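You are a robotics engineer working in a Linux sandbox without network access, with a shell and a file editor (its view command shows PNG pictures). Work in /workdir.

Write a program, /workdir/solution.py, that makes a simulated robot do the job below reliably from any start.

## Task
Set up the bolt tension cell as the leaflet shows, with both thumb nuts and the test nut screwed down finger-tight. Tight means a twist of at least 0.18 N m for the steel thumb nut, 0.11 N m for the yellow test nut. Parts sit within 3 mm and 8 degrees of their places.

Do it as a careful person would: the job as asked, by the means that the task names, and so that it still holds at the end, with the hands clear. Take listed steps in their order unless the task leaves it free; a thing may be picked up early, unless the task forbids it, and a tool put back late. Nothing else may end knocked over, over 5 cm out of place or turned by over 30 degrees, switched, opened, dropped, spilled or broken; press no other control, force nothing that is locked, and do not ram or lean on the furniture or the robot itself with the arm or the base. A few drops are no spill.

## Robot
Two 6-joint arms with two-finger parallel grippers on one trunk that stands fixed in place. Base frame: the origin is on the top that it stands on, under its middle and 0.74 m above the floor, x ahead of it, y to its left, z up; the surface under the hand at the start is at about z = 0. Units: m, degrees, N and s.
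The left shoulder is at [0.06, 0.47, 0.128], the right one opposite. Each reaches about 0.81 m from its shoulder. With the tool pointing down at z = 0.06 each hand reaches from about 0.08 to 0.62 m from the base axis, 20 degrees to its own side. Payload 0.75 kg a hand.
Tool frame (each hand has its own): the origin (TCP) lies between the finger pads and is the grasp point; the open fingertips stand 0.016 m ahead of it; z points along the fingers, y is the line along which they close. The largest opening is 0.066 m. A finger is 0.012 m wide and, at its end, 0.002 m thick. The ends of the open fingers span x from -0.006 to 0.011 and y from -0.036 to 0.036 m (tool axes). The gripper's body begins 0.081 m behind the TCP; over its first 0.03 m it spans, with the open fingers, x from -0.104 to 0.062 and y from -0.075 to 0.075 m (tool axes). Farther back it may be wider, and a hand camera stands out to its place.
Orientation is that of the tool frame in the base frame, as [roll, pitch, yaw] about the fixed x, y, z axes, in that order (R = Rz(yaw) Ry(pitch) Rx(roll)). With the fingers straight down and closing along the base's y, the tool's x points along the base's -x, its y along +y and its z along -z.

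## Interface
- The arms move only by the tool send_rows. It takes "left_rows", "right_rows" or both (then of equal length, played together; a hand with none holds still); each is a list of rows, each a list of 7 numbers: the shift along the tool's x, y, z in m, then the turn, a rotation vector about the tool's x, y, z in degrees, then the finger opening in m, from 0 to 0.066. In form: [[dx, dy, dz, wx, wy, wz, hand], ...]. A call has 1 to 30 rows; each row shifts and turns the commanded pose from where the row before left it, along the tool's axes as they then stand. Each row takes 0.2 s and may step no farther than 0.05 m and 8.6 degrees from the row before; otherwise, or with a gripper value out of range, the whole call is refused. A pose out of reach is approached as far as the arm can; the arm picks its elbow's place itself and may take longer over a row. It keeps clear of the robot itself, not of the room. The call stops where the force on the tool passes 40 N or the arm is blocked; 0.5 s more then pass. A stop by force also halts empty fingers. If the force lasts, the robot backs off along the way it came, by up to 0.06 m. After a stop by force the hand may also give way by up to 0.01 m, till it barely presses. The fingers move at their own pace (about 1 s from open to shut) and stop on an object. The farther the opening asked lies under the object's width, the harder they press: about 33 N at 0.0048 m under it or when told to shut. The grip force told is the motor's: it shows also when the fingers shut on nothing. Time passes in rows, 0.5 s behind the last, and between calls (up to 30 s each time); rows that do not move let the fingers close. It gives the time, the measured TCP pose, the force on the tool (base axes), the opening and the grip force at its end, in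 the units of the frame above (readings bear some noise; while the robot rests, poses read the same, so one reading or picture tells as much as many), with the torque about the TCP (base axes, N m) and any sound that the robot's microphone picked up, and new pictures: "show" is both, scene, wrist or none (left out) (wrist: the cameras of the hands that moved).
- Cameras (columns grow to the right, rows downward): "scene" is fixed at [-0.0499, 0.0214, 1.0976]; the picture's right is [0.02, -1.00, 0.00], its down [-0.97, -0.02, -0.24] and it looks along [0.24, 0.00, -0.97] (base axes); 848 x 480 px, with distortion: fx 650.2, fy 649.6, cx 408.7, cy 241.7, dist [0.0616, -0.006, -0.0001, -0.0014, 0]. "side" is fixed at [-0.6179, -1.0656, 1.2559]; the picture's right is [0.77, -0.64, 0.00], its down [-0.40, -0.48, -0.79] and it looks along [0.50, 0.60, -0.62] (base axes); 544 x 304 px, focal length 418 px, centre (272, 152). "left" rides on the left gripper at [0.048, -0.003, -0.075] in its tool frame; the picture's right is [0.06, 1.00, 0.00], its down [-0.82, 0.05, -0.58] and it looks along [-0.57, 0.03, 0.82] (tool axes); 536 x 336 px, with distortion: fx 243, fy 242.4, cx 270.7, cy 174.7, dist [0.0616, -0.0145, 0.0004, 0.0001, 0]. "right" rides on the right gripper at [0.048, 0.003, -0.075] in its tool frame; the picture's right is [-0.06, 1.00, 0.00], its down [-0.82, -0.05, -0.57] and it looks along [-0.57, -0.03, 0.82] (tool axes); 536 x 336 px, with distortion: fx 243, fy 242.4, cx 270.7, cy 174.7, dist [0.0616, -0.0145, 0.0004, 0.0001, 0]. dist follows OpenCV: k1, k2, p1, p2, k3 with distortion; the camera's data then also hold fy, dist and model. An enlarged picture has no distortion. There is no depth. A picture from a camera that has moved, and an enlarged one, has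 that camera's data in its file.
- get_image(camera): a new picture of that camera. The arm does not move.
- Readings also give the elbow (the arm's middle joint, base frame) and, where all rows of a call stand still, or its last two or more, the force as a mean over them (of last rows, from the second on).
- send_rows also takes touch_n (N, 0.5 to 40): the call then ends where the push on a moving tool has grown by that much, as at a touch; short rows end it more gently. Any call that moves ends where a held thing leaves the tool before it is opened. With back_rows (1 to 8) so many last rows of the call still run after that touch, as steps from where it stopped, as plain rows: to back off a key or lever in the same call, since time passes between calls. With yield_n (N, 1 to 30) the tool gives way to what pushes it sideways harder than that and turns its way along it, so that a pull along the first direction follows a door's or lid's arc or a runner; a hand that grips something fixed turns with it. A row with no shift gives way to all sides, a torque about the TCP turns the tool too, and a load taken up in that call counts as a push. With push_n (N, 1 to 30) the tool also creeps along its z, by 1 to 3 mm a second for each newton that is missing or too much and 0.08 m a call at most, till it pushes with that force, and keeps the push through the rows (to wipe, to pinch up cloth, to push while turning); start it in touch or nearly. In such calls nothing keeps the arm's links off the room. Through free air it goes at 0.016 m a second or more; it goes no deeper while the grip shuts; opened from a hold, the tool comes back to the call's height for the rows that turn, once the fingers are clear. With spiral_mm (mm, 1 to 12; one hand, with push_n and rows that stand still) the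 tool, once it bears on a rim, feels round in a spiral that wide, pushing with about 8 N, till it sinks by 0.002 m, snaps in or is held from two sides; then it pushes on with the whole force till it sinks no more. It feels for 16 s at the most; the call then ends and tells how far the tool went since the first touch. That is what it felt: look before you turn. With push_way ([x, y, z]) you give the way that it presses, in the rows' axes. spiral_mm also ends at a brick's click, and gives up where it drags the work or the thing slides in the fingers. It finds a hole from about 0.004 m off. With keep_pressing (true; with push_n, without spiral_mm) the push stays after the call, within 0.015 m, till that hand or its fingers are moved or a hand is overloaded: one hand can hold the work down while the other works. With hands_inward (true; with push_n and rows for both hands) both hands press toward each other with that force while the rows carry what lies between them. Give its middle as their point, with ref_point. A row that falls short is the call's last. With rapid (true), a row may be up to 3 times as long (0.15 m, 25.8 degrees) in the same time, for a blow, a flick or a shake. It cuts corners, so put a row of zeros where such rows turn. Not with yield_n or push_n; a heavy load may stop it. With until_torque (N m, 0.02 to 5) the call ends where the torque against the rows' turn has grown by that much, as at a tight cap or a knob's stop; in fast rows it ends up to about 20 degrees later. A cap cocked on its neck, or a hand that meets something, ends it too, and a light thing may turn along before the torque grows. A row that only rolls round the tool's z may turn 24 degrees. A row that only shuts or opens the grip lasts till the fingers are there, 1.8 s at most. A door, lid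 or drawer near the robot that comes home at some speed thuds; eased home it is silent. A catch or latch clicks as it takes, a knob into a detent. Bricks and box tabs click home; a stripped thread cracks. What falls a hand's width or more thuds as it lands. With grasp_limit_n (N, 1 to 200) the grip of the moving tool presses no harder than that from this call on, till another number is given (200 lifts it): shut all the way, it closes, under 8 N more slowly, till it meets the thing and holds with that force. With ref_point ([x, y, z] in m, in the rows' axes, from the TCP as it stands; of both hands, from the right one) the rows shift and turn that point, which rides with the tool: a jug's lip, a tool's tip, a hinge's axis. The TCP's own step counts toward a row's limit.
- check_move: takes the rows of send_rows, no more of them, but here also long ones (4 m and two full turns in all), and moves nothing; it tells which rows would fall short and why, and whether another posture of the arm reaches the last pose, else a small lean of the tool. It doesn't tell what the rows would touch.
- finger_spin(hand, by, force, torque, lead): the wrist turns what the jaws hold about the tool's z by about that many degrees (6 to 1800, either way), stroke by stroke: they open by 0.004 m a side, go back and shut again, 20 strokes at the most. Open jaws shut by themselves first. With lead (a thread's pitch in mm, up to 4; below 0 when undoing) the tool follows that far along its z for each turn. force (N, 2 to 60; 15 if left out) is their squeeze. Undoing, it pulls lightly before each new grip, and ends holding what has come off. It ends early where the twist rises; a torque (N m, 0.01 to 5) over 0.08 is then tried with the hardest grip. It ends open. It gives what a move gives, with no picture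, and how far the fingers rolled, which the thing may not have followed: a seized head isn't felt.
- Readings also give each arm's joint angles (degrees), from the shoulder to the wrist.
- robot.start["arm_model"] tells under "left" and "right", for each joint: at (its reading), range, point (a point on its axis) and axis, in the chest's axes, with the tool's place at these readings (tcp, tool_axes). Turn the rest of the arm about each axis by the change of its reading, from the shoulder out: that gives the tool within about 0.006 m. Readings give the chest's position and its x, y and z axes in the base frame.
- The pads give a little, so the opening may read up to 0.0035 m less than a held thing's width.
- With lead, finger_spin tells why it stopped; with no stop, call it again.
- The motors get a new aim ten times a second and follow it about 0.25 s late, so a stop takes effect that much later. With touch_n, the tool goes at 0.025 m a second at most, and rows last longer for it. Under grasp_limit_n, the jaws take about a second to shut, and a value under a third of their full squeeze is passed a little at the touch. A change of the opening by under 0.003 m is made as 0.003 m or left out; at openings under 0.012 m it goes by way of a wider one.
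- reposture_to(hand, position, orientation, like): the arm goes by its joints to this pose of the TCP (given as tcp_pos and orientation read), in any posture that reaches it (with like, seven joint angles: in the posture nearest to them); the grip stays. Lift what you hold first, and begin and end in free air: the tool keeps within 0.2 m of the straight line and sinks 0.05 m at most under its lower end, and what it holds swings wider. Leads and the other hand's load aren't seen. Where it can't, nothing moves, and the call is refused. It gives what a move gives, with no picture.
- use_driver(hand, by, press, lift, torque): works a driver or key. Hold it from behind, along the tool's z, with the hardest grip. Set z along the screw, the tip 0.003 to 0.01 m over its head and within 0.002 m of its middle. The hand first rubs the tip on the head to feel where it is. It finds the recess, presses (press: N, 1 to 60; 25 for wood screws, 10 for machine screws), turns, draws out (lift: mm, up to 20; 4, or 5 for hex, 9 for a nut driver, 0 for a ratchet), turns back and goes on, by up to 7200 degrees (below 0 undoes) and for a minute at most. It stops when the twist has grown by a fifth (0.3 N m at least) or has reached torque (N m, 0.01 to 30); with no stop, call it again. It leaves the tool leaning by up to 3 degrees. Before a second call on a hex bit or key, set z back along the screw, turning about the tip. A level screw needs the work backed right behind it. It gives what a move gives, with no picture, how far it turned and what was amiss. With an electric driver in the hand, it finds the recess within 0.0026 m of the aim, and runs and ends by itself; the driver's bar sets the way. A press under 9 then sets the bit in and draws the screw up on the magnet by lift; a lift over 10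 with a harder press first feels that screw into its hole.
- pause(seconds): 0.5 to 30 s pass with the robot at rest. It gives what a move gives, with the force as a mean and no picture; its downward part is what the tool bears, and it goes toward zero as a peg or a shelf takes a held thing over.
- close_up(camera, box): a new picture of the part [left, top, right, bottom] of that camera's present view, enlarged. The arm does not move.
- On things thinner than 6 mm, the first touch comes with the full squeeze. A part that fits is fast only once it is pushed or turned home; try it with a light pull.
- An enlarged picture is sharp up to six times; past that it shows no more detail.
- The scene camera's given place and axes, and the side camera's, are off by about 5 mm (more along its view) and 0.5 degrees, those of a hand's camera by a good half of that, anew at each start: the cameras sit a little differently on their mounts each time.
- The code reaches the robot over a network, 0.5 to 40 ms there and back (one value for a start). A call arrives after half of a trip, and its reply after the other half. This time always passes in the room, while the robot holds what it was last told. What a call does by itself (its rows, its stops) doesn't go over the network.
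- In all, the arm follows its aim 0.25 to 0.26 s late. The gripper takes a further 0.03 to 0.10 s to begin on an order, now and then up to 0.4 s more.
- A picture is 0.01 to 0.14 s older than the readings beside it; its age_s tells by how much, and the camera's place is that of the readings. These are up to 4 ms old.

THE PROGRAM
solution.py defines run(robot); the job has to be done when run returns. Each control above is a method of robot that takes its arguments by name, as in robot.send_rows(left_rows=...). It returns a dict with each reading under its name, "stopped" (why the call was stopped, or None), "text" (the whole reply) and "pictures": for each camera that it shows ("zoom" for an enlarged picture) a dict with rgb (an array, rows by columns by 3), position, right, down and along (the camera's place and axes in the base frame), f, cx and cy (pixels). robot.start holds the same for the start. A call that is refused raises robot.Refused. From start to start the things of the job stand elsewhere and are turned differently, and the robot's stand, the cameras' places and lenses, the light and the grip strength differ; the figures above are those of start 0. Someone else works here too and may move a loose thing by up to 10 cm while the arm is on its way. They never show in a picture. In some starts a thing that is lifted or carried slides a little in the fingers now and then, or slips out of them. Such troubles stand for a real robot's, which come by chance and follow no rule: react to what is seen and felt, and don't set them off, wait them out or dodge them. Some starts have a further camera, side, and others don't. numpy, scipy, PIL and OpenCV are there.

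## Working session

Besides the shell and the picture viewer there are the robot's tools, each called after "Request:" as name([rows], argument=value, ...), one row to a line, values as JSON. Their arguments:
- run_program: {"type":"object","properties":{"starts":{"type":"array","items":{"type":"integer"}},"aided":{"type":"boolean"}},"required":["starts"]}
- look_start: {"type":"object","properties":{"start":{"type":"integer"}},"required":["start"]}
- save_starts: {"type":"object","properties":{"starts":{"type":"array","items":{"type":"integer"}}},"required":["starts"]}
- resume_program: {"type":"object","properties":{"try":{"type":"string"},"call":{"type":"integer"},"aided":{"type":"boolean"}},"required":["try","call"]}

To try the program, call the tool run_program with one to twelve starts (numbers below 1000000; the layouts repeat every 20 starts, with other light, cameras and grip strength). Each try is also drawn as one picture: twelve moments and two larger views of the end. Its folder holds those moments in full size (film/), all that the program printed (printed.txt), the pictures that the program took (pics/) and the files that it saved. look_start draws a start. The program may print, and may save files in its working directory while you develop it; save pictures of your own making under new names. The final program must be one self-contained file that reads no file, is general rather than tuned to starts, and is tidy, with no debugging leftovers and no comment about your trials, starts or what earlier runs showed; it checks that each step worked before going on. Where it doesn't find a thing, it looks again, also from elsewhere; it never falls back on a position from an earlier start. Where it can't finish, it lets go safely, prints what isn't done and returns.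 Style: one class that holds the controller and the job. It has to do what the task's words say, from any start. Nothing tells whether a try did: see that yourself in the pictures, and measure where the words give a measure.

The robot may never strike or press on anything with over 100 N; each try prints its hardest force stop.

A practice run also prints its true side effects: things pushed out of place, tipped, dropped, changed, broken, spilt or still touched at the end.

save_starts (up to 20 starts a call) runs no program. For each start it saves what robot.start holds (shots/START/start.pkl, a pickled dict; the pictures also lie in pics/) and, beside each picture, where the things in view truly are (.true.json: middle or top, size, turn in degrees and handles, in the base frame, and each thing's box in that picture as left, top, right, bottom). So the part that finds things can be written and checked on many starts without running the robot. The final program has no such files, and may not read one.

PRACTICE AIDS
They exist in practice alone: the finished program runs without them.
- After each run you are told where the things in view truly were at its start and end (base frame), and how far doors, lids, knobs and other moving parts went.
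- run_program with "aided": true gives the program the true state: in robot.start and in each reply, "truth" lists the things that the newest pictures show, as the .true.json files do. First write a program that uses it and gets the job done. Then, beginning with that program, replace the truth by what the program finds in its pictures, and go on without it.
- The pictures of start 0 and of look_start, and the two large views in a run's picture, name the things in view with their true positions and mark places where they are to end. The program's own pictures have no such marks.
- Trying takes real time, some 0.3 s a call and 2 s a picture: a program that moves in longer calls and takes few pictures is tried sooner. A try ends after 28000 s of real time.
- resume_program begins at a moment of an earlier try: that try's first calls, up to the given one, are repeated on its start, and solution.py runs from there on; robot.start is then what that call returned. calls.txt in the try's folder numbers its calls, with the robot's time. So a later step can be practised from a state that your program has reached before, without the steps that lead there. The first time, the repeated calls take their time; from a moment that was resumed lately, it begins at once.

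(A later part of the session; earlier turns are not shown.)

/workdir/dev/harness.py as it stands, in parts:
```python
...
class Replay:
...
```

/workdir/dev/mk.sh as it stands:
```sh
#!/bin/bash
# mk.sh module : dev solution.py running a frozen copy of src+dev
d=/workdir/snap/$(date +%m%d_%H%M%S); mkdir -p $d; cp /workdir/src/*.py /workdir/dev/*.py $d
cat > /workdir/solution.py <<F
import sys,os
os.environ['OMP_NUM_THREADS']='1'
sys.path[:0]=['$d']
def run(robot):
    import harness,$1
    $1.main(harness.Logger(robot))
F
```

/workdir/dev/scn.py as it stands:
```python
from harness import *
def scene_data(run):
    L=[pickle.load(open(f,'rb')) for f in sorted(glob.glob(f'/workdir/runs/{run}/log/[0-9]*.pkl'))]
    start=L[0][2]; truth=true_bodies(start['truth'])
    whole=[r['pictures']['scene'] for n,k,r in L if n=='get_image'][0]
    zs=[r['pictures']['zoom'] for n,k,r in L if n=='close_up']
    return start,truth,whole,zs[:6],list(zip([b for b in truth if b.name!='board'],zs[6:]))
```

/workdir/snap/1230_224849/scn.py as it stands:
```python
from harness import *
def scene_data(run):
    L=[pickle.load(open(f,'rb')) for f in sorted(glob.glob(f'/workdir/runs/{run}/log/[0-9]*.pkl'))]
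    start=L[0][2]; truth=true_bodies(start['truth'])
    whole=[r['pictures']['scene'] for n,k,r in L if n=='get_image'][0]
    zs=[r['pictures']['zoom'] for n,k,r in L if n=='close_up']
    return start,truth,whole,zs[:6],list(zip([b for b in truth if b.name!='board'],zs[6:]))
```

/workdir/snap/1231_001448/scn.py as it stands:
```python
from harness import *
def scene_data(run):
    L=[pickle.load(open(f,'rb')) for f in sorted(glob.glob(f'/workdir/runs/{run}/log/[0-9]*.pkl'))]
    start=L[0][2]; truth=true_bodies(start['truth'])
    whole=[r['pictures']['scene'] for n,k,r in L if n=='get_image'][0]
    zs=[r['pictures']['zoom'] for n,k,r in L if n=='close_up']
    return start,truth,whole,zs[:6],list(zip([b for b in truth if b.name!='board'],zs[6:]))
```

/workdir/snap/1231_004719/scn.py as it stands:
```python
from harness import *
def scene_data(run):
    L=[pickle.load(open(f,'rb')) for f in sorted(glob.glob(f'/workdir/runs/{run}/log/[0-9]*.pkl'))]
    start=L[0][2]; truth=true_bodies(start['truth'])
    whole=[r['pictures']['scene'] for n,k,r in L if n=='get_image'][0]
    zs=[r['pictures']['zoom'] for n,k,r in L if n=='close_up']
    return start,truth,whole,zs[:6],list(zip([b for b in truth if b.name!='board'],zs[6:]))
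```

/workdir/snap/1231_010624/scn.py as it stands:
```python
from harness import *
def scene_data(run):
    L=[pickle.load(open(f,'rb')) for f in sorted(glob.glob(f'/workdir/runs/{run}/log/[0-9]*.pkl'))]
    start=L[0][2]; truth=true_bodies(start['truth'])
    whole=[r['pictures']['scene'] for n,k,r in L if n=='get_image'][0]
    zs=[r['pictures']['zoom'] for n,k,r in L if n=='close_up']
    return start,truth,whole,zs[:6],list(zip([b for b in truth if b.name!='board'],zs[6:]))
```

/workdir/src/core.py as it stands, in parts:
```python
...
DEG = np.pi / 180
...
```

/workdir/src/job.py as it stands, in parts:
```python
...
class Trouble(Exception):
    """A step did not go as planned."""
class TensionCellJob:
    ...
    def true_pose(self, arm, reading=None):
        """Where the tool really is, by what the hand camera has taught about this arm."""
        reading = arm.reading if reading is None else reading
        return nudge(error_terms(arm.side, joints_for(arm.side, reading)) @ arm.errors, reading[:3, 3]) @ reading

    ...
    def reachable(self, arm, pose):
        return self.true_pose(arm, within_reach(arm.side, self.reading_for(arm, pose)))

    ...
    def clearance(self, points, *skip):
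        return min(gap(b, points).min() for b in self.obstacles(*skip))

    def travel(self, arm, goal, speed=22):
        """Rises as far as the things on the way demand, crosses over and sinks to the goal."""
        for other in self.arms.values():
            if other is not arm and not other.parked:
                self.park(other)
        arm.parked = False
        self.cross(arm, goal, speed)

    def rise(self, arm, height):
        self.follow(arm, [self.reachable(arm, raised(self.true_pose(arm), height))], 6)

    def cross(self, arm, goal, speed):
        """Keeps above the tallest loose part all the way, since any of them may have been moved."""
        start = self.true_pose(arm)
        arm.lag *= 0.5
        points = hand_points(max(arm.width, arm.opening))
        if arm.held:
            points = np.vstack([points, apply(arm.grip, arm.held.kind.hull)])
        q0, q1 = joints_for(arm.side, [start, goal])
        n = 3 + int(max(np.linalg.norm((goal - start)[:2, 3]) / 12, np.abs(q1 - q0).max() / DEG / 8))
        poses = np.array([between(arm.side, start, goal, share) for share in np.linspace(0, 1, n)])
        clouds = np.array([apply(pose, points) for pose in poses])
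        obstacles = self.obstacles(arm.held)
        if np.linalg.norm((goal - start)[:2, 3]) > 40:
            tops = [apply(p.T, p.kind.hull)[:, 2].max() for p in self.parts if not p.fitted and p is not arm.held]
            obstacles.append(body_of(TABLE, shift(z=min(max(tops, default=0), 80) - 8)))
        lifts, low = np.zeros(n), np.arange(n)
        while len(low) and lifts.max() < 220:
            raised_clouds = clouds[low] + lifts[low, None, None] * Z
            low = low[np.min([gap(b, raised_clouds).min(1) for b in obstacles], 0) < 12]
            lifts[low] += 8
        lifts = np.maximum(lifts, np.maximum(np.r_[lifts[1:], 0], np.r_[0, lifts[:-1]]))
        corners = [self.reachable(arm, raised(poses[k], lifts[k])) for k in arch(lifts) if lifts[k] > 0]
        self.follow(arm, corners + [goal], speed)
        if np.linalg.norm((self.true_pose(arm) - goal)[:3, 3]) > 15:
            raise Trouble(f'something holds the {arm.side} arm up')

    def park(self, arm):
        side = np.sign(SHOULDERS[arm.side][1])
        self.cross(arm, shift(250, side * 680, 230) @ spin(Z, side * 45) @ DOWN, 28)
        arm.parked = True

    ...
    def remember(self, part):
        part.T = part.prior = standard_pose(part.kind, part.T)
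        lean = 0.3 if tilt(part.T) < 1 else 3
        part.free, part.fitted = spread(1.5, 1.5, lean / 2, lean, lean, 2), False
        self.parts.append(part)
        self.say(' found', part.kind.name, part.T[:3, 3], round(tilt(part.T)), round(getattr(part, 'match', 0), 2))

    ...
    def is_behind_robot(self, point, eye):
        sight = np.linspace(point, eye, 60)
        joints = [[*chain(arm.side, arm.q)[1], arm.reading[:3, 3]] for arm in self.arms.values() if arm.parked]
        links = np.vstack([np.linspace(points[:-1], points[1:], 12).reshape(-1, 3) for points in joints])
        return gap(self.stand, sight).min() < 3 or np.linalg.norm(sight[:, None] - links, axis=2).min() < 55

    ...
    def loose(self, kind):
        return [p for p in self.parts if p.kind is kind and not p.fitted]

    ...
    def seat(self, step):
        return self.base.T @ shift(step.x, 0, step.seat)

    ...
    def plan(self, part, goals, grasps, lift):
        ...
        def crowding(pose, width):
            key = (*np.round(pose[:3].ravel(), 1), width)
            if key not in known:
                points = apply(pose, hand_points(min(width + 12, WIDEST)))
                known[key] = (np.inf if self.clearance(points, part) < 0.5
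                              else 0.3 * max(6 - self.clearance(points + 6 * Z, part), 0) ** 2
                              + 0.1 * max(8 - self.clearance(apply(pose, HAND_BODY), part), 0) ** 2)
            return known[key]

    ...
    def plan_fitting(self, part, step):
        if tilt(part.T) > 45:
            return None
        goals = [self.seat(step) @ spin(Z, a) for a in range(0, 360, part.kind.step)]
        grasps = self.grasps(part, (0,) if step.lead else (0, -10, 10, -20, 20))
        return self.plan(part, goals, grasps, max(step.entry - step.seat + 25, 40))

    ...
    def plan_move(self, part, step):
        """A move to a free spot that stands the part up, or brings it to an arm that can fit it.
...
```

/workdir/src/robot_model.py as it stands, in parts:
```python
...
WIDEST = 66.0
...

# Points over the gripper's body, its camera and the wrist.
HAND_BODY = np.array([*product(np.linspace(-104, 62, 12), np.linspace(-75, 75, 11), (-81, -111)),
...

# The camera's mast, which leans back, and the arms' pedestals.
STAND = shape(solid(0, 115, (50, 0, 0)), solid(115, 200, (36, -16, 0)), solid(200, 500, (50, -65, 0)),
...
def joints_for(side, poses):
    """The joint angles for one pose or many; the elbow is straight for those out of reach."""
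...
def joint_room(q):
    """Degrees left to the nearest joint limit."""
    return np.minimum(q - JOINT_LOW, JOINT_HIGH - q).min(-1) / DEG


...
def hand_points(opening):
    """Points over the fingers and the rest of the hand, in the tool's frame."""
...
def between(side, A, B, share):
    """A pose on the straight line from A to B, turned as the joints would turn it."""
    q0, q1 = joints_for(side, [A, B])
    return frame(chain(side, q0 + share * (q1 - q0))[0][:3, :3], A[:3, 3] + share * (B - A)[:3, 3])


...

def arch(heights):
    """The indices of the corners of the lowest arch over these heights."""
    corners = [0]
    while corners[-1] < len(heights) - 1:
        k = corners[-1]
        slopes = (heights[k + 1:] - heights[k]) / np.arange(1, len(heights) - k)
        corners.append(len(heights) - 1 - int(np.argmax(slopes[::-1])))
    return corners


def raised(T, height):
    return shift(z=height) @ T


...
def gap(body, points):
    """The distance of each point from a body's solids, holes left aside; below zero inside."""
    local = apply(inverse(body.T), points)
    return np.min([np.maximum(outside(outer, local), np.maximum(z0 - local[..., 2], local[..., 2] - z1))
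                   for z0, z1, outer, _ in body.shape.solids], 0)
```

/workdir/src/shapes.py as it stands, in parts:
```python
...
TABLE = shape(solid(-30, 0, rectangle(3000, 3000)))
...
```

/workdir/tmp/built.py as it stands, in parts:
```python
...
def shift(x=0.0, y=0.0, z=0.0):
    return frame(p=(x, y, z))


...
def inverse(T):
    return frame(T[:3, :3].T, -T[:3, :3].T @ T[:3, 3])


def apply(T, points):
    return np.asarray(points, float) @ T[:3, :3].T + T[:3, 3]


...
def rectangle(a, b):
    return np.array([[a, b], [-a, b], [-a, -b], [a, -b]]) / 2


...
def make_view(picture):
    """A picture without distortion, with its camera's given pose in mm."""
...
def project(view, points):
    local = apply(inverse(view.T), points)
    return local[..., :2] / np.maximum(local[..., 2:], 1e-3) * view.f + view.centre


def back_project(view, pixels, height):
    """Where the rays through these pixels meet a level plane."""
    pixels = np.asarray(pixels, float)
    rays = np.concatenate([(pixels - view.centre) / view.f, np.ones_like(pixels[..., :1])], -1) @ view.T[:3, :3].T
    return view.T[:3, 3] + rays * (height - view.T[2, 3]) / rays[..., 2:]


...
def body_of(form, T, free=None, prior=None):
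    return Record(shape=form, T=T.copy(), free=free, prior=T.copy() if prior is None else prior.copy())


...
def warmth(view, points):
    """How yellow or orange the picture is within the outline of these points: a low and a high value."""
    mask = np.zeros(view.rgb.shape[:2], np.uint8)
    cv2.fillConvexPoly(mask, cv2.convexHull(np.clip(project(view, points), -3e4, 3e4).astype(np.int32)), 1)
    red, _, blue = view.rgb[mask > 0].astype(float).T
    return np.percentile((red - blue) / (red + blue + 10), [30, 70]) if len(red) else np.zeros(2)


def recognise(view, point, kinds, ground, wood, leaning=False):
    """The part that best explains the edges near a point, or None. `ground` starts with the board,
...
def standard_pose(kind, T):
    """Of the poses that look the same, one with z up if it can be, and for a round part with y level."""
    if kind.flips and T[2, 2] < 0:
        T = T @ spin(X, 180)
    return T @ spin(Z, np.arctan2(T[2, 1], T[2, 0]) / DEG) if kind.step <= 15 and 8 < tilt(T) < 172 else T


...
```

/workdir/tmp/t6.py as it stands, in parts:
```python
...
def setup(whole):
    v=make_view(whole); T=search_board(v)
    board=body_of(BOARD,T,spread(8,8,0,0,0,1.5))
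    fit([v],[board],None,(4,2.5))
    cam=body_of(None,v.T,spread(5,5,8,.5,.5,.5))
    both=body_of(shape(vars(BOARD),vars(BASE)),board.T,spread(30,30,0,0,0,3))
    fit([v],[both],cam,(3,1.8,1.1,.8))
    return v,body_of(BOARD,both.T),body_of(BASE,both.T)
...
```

View /workdir/tmp/a.png

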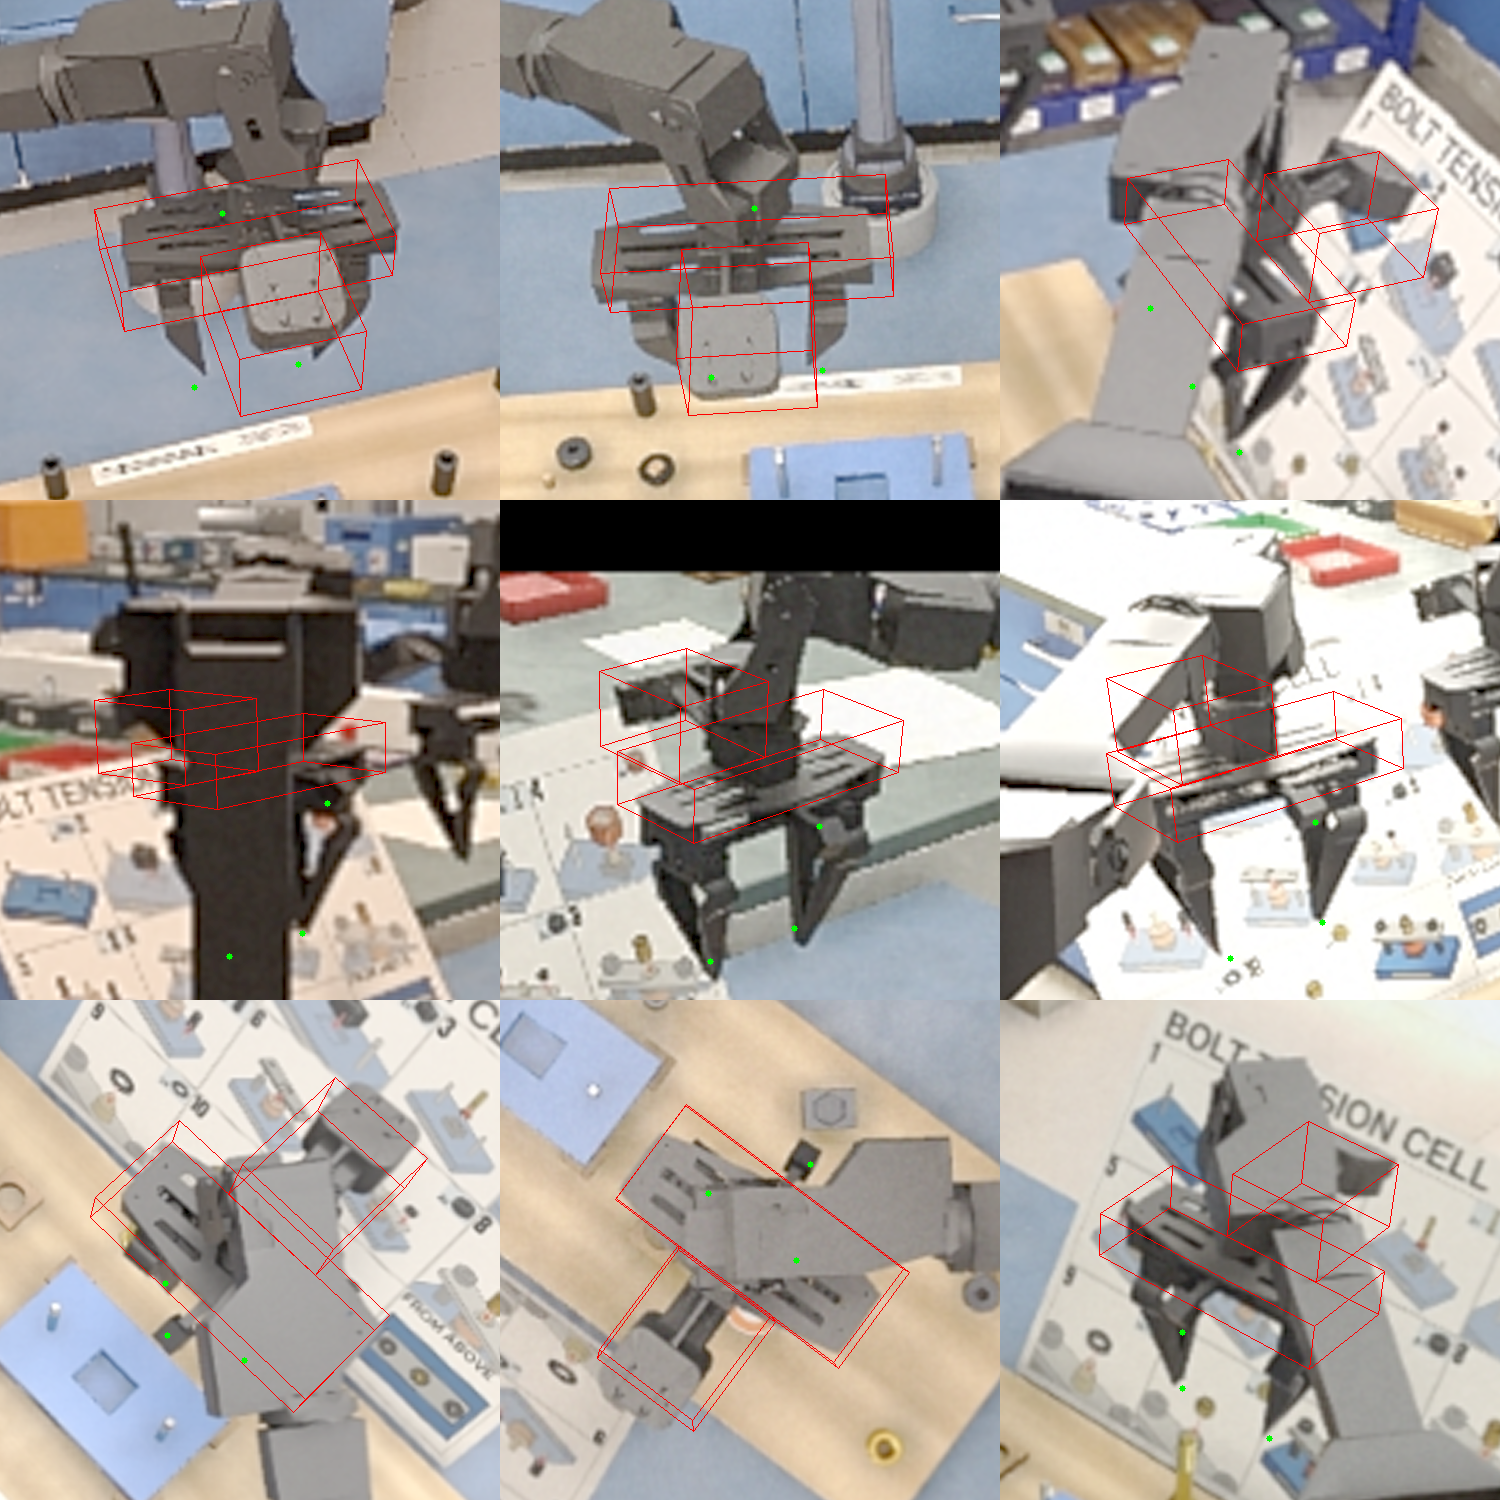

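```bash
cd /workdir; python3 - <<'E'
p='src/robot_model.py'; s=open(p).read()
a=s.index("# Points over the gripper's body"); b=s.index("# The camera's mast")
s=s[:a]+'''# Points over the gripper's rail, the bracket on its back, its camera and the wrist.
HAND_BODY = np.array([*product(np.linspace(-36, 36, 6), np.linspace(-75, 75, 11), (-81, -111)),
                      *product(np.linspace(-110, -50, 5), np.linspace(-29, 29, 5), (-83, -110, -138)),
                      *product((38, 52, 66), (-28, -14, 0, 14, 28), (-64, -88, -111)),
                      *product((-48, 0, 48), (-48, 0, 48), (-150, -195, -240))])

'''+s[b:]
open(p,'w').write(s)
p='src/job.py'; s=open(p).read()
s=s.replace("gap(self.stand, sight).min() < 3 or","gap(self.stand, sight).min() < 12 or")
open(p,'w').write(s)
E
./py tmp/t7.py 38 39 29 35 28 20 24 26 30 33
```

```text
start 38 [306.99 -36.05]
   ring      direct left 1.3 [449.03 216.24  18.58] 24 -> [306.99 -36.05  59.  ] tool tilt 4 20 gc 1.2 clr [14, 25] 0.2s
   test nut  MOVE right 12.4 [ 451.16 -299.31    9.  ] 90 -> [201.97  -6.14  21.4 ] tool tilt 35 55 gc 8.8 clr [12, 9] 1.4s
start 39 [309.93 -83.59]
   thumb nut MOVE left 0.0 [267.07 241.78  19.55] 0 -> [204.8    6.25  23.55] tool tilt 0 0 gc 0.0 clr [85, 29] 0.9s
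   bush      MOVE left 3.3 [472.43 248.    11.12] 90 -> [204.8    6.25  28.  ] tool tilt 40 50 gc 2.8 clr [26, 12] 1.6s
   test nut  MOVE right 10.5 [ 450.86 -386.95    9.  ] 90 -> [204.85 -23.75  21.4 ] tool tilt 35 55 gc 8.8 clr [20, 13] 0.9s
start 29 [312.56  65.43]
   thumb nut MOVE right 3.5 [169.88 -99.55  13.05] 90 -> [207.7    5.19  23.55] tool tilt 40 50 gc 2.8 clr [10, 7] 0.9s
   test nut  MOVE right 3.4 [ 395.68 -348.87    5.4 ] 0 -> [207.77 -24.81  21.4 ] tool tilt 0 0 gc 0.0 clr [70, 19] 1.7s
start 35 [313.16 -33.42]
   holder    MOVE left 3.9 [157.07 197.11  14.  ] 90 -> [327.73 176.61  28.  ] tool tilt 40 50 gc 2.8 clr [14, 11] 0.5s
start 28 [313.87 -41.67]
   sleeve    MOVE left 3.4 [161.65  90.17   8.96] 90 -> [300.39 108.48  34.5 ] tool tilt 35 55 gc 2.8 clr [10, 20] 1.4s
start 20 [302.42 -39.02]
   holder    direct left 0.6 [159.83 164.52  18.83] 28 -> [302.42 -39.02  36.  ] tool tilt 18 10 gc 0.3 clr [72, 19] 0.0s
start 24 [309.05 -36.99]
   ring      direct left 1.6 [457.71 216.75  17.53] 20 -> [309.05 -36.99  59.  ] tool tilt 31 20 gc 1.2 clr [8, 25] 0.2s
start 26 [310.44 -43.87]
   ring      direct left 0.8 [459.41 284.38  17.69] 20 -> [310.44 -43.87  59.  ] tool tilt 11 10 gc 0.3 clr [42, 34] 0.1s
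start 30 [315.8  -36.41]
   ring      direct left 0.6 [460.36 259.15  18.11] 22 -> [315.8  -36.41  59.  ] tool tilt 12 10 gc 0.3 clr [18, 34] 0.1s
start 33 [313.85 -35.81]
   ring      direct left 0.5 [455.53 280.87  18.91] 25 -> [313.85 -35.81  59.  ] tool tilt 15 10 gc 0.3 clr [29, 34] 0.1s
```

```bash
cd /workdir; cat > tmp/t10.py <<'E'
from scn import *
from t6 import setup
import sys
class Kin(Dev):
    def say(s,*a): pass
    def follow(s,arm,goals,speed):
        pts=hand_points(max(arm.width,arm.opening))
        for g in goals:
            cl=[(gap(s.stand,apply(T,pts)).min(),s.clearance(apply(T,pts),arm.held)) for T in (between(arm.side,arm.reading,g,k) for k in np.linspace(0,1,25))]
            s.log.append((g[:3,3].round(),np.min(cl,0).round(),round(joint_room(joints_for(arm.side,g)))))
            arm.reading=g; arm.q=joints_for(arm.side,g)
for st in map(int,sys.argv[1:]):
    start,truth,whole,tiles,zs=scene_data(f'016_start{st}')
    r=Replay(f'016_start{st}'); j=Kin(r); j.log=[]
    v,j.board,j.base=setup(whole); j.leaflet=body_of(LEAFLET,j.board.T@LEAFLET_ON_BOARD); j.furniture+=[j.board,j.base,j.leaflet]
    tb=[b for b in truth if b.name=='board'][0]; fix=j.board.T@inverse(tb.T)
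    wood=np.mean(warmth(v,apply(j.board.T,np.c_[rectangle(700,200),[12]*4])))
    for b,z in zs:
        if b.name=='base': continue
        zv=make_view(z); zv.T=v.T
        p=back_project(v,project(v,apply(fix,b.T[:3,3])),12)+[4,-3,0]
        q=recognise(zv,p,[KINDS[b.name]],[j.board,j.base],wood); j.remember(q)
    print('start',st,j.board.T[:2,3])
    for step in j.steps:
        part=max(j.loose(step.kind),key=lambda p:step.x*(inverse(j.base.T)@p.T)[0,3])
        for k in range(4):
            pl=j.plan_fitting(part,step); direct=pl is not None and pl.cost<25
            if not direct: pl=j.plan_move(part,step)
            a=pl.arm; j.log=[]; a.opening=a.width=pl.grasp.width+24
            j.travel(a,raised(pl.start@pl.grasp.T,40)); j.follow(a,[pl.start@pl.grasp.T],1); a.held=part; a.grip=inverse(pl.grasp.T); a.opening=a.width=pl.grasp.width
            j.rise(a,20); j.travel(a,raised(pl.goal@pl.grasp.T,step.entry-step.seat+25 if direct else 20)); a.held=None
            if min(l[1][0] for l in j.log)<25 or min(l[2] for l in j.log)<5:
                print(part.kind.name,direct); [print('    ',*l) for l in j.log]
            if direct: break
            part.T=standard_pose(part.kind,raised(pl.goal,-4))
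        part.T=j.seat(step); part.fitted=True
E
./py tmp/t10.py 29 38 39 35 28
```

```text
start 29 [312.56  65.43]
thumb nut False
     [250. 680. 230.] [97. 23.] 33
     [ 160. -100.   61.] [14. 14.] 51
     [ 160. -100.   21.] [10.  6.] 46
     [ 160. -100.   41.] [10.  6.] 48
     [ 160. -100.  113.] [10. 10.] 52
     [161. -95. 265.] [12. 12.] 32
     [165. -87. 266.] [12. 12.] 34
     [201.   1.  70.] [4. 4.] 32
     [201.   1.  54.] [9. 9.] 32
thumb nut True
     [201.   1.  70.] [9. 9.] 32
     [203. -22.  76.] [14. 14.] 38
     [ 250. -680.  230.] [20. 20.] 33
     [208.   5.  73.] [72. 30.] 36
     [208.   5.  33.] [78.  5.] 34
     [208.   5.  53.] [78.  5.] 35
     [208.   5.  69.] [78. 25.] 36
     [218.   6.  77.] [78. 32.] 36
     [302.  10. 134.] [87. 14.] 31
     [313.  10. 134.] [169.  29.] 30
start 38 [306.99 -36.05]
test nut False
     [334. -86. 137.] [177.  15.] 45
     [ 354. -126.  124.] [202.  12.] 51
     [ 442. -299.   59.] [152.  21.] 14
     [ 442. -299.   19.] [152.   2.] 10
     [ 442. -299.   39.] [152.   2.] 12
     [ 442. -299.   47.] [152.  13.] 13
     [ 291. -125.  134.] [118.  19.] 37
     [268. -98. 135.] [89. 19.] 38
     [193. -11.  99.] [17. 17.] 36
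     [193. -11.  51.] [9. 9.] 35
test nut True
     [193. -11.  99.] [9. 9.] 36
     [194. -11. 277.] [14. 14.] 49
     [197.  -9. 284.] [3. 3.] 26
     [202.  -6.  70.] [16. 16.] 37
     [202.  -6.  30.] [69.  3.] 34
     [202.  -6.  50.] [69.  3.] 35
     [259. -22. 113.] [69. 16.] 38
     [297. -33. 150.] [127.  11.] 34
     [307. -36. 151.] [166.  27.] 34
start 39 [309.93 -83.59]
bush False
     [ 250. -680.  230.] [96. 23.] 33
     [472. 262.  61.] [127.  28.] 44
     [472. 262.  21.] [246.   1.] 39
     [472. 262.  41.] [246.   3.] 42
     [472. 262.  57.] [246.  17.] 44
     [297. 102.  70.] [113.  27.] 47
     [238.  49.  67.] [31. 31.] 41
     [197.  11.  62.] [13. 13.] 32
bush True
     [197.  11.  78.] [13. 13.] 33
     [198.  23.  81.] [15. 15.] 36
     [250. 680. 230.] [18. 18.] 33
     [205.   8.  84.] [74. 32.] 35
     [205.   8.  44.] [74. 12.] 32
     [205.   8.  64.] [74. 16.] 33
     [286. -62. 149.] [74. 21.] 39
     [303. -75. 164.] [162.  26.] 36
     [311. -82. 164.] [181.  41.] 36
test nut False
     [ 435. -336.  218.] [190.  22.] 5
     [ 445. -357.  212.] [275.  18.] 3
     [ 460. -387.  115.] [264.  18.] 8
     [ 460. -387.   59.] [281.  21.] 17
     [ 460. -387.   19.] [281.   3.] 22
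     [ 460. -387.   39.] [281.   3.] 19
     [ 460. -387.  127.] [281.  13.] 6
     [ 433. -351.  200.] [257.  18.] 6
     [ 420. -332.  201.] [261.  19.] 5
     [ 277. -139.  135.] [67. 18.] 42
     [ 264. -121.  128.] [45. 18.] 47
     [196. -29.  51.] [15. 15.] 34
test nut True
     [196. -29.  59.] [15. 12.] 34
     [198. -28. 120.] [13. 13.] 49
     [199. -27. 122.] [11. 11.] 47
     [205. -24.  70.] [13. 13.] 40
     [205. -24.  30.] [73.  3.] 37
     [205. -24.  50.] [73.  3.] 38
     [275. -64. 125.] [73. 15.] 43
     [301. -79. 151.] [150.  13.] 39
     [310. -84. 151.] [180.  27.] 39
start 35 [313.16 -33.42]
start 28 [313.87 -41.67]
```

```bash
cd /workdir; python3 - <<'E'
p='src/job.py'; s=open(p).read()
a=s.index("    def cross(self, arm, goal, speed):"); b=s.index("    def park(self, arm):")
s=s[:a]+'''    def cross(self, arm, goal, speed):
        """Passes in front of the robot's stand and over all else, and keeps above the tallest loose part
        all the way, since any of them may have been moved."""
        start = self.true_pose(arm)
        arm.lag *= 0.5
        points = hand_points(max(arm.width, arm.opening))
        if arm.held:
            points = np.vstack([points, apply(arm.grip, arm.held.kind.hull)])
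        q0, q1 = joints_for(arm.side, [start, goal])
        n = 3 + int(max(np.linalg.norm((goal - start)[:2, 3]) / 12, np.abs(q1 - q0).max() / DEG / 8))
        poses = np.array([between(arm.side, start, goal, share) for share in np.linspace(0, 1, n)])
        obstacles = self.obstacles(arm.held, self.stand)
        if np.linalg.norm((goal - start)[:2, 3]) > 40:
            tops = [apply(p.T, p.kind.hull)[:, 2].max() for p in self.parts if not p.fitted and p is not arm.held]
            obstacles.append(body_of(TABLE, shift(z=min(max(tops, default=0), 80) - 8)))
        bends, forward = arch(np.r_[0, detours(poses, points, [self.stand], X)[1:-1], 0])
        poses[:, 0, 3] += forward
        crests, lifts = arch(detours(poses, points, obstacles, Z))
        corners = [self.reachable(arm, raised(poses[k], lifts[k])) for k in sorted(bends | crests) if lifts[k] + forward[k] > 0]
        self.follow(arm, corners + [goal], speed)
        if np.linalg.norm((self.true_pose(arm) - goal)[:3, 3]) > 15:
            raise Trouble(f'something holds the {arm.side} arm up')

'''+s[b:]
s=s.replace('''                points = apply(pose, hand_points(min(width + 12, WIDEST)))
                known[key] = (np.inf if self.clearance(points, part) < 0.5
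                              else 0.3 * max(6 - self.clearance(points + 6 * Z, part), 0) ** 2
                              + 0.1 * max(8 - self.clearance(apply(pose, HAND_BODY), part), 0) ** 2)
''','''                points, body = apply(pose, hand_points(min(width + 12, WIDEST))), apply(pose, HAND_BODY)
                known[key] = (np.inf if self.clearance(points, part) < 0.5
                              else 0.3 * max(6 - self.clearance(points + 6 * Z, part), 0) ** 2
                              + 0.1 * max(8 - self.clearance(body, part), 0) ** 2
                              + 0.01 * max(30 - gap(self.stand, body).min(), 0) ** 2)
''')
open(p,'w').write(s)
p='src/robot_model.py'; s=open(p).read()
a=s.index("def arch(heights):"); b=s.index("def raised(T, height):")
s=s[:a]+'''def detours(poses, points, obstacles, way):
    """How far points that ride with each pose of a path, and with its neighbours, have to go this way to be clear."""
    clouds = np.array([apply(pose, points) for pose in poses])
    sizes, close = np.zeros(len(poses)), np.arange(len(poses))
    while len(close) and sizes.max() < 220:
        moved = clouds[close] + sizes[close, None, None] * way
        close = close[np.min([gap(b, moved).min(1) for b in obstacles], 0) < 12]
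        sizes[close] += 8
    return np.max([sizes, np.r_[sizes[1:], 0], np.r_[0, sizes[:-1]]], 0)


def arch(heights):
    """The lowest arch over these heights: the indices of its corners, and its own heights."""
    corners = [0]
    while corners[-1] < len(heights) - 1:
        k = corners[-1]
        slopes = (heights[k + 1:] - heights[k]) / np.arange(1, len(heights) - k)
        corners.append(len(heights) - 1 - int(np.argmax(slopes[::-1])))
    return set(corners), np.interp(range(len(heights)), corners, heights[corners])


'''+s[b:]
open(p,'w').write(s)
E
./py tmp/t10.py 29 38 39 35 28
```

```text
start 29 [312.56  65.43]
thumb nut False
     [250. 680. 230.] [97. 23.] 33
     [ 160. -100.   61.] [21. 21.] 49
     [ 160. -100.   21.] [14.  6.] 44
     [ 160. -100.   41.] [14.  6.] 47
     [ 160. -100.   65.] [19. 16.] 50
     [202. -98.  66.] [19. 19.] 46
     [211. -97.  66.] [18. 18.] 45
     [224. -84.  70.] [14. 14.] 40
     [225. -82.  70.] [19. 19.] 39
     [204. -62.  68.] [23. 23.] 35
     [201. -59.  61.] [33. 33.] 34
     [201. -59.  53.] [33. 25.] 33
start 38 [306.99 -36.05]
test nut True
     [195. -43.  59.] [43. 12.] 22
     [199. -40.  69.] [16. 16.] 45
     [202. -36.  70.] [20. 20.] 42
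     [202. -36.  30.] [80.  3.] 39
     [202. -36.  50.] [80.  3.] 41
     [254. -36. 109.] [80. 16.] 41
     [296. -36. 149.] [126.  11.] 35
     [307. -36. 151.] [166.  26.] 34
start 39 [309.93 -83.59]
test nut False
     [ 435. -336.  218.] [190.  22.] 5
     [ 445. -357.  212.] [275.  18.] 3
     [ 460. -387.  115.] [264.  18.] 8
     [ 460. -387.   59.] [281.  21.] 17
     [ 460. -387.   19.] [281.   3.] 22
     [ 460. -387.   39.] [281.   3.] 19
     [ 460. -387.  127.] [281.  13.] 6
     [ 432. -352.  192.] [258.  18.] 4
     [ 417. -334.  193.] [258.  14.] 4
     [ 268. -148.  128.] [60. 17.] 46
     [196. -59.  51.] [29. 19.] 34
test nut True
     [196. -59.  59.] [29. 12.] 34
     [200. -56.  69.] [14. 14.] 45
     [205. -54.  70.] [26. 21.] 45
     [205. -54.  30.] [81.  3.] 41
     [205. -54.  50.] [81.  3.] 43
     [262. -70. 113.] [81. 16.] 46
     [300. -81. 150.] [140.  11.] 39
     [310. -84. 151.] [180.  27.] 39
start 35 [313.16 -33.42]
start 28 [313.87 -41.67]
```

```bash
cd /workdir; dev/mk.sh drop
```

```text
(no output)
```

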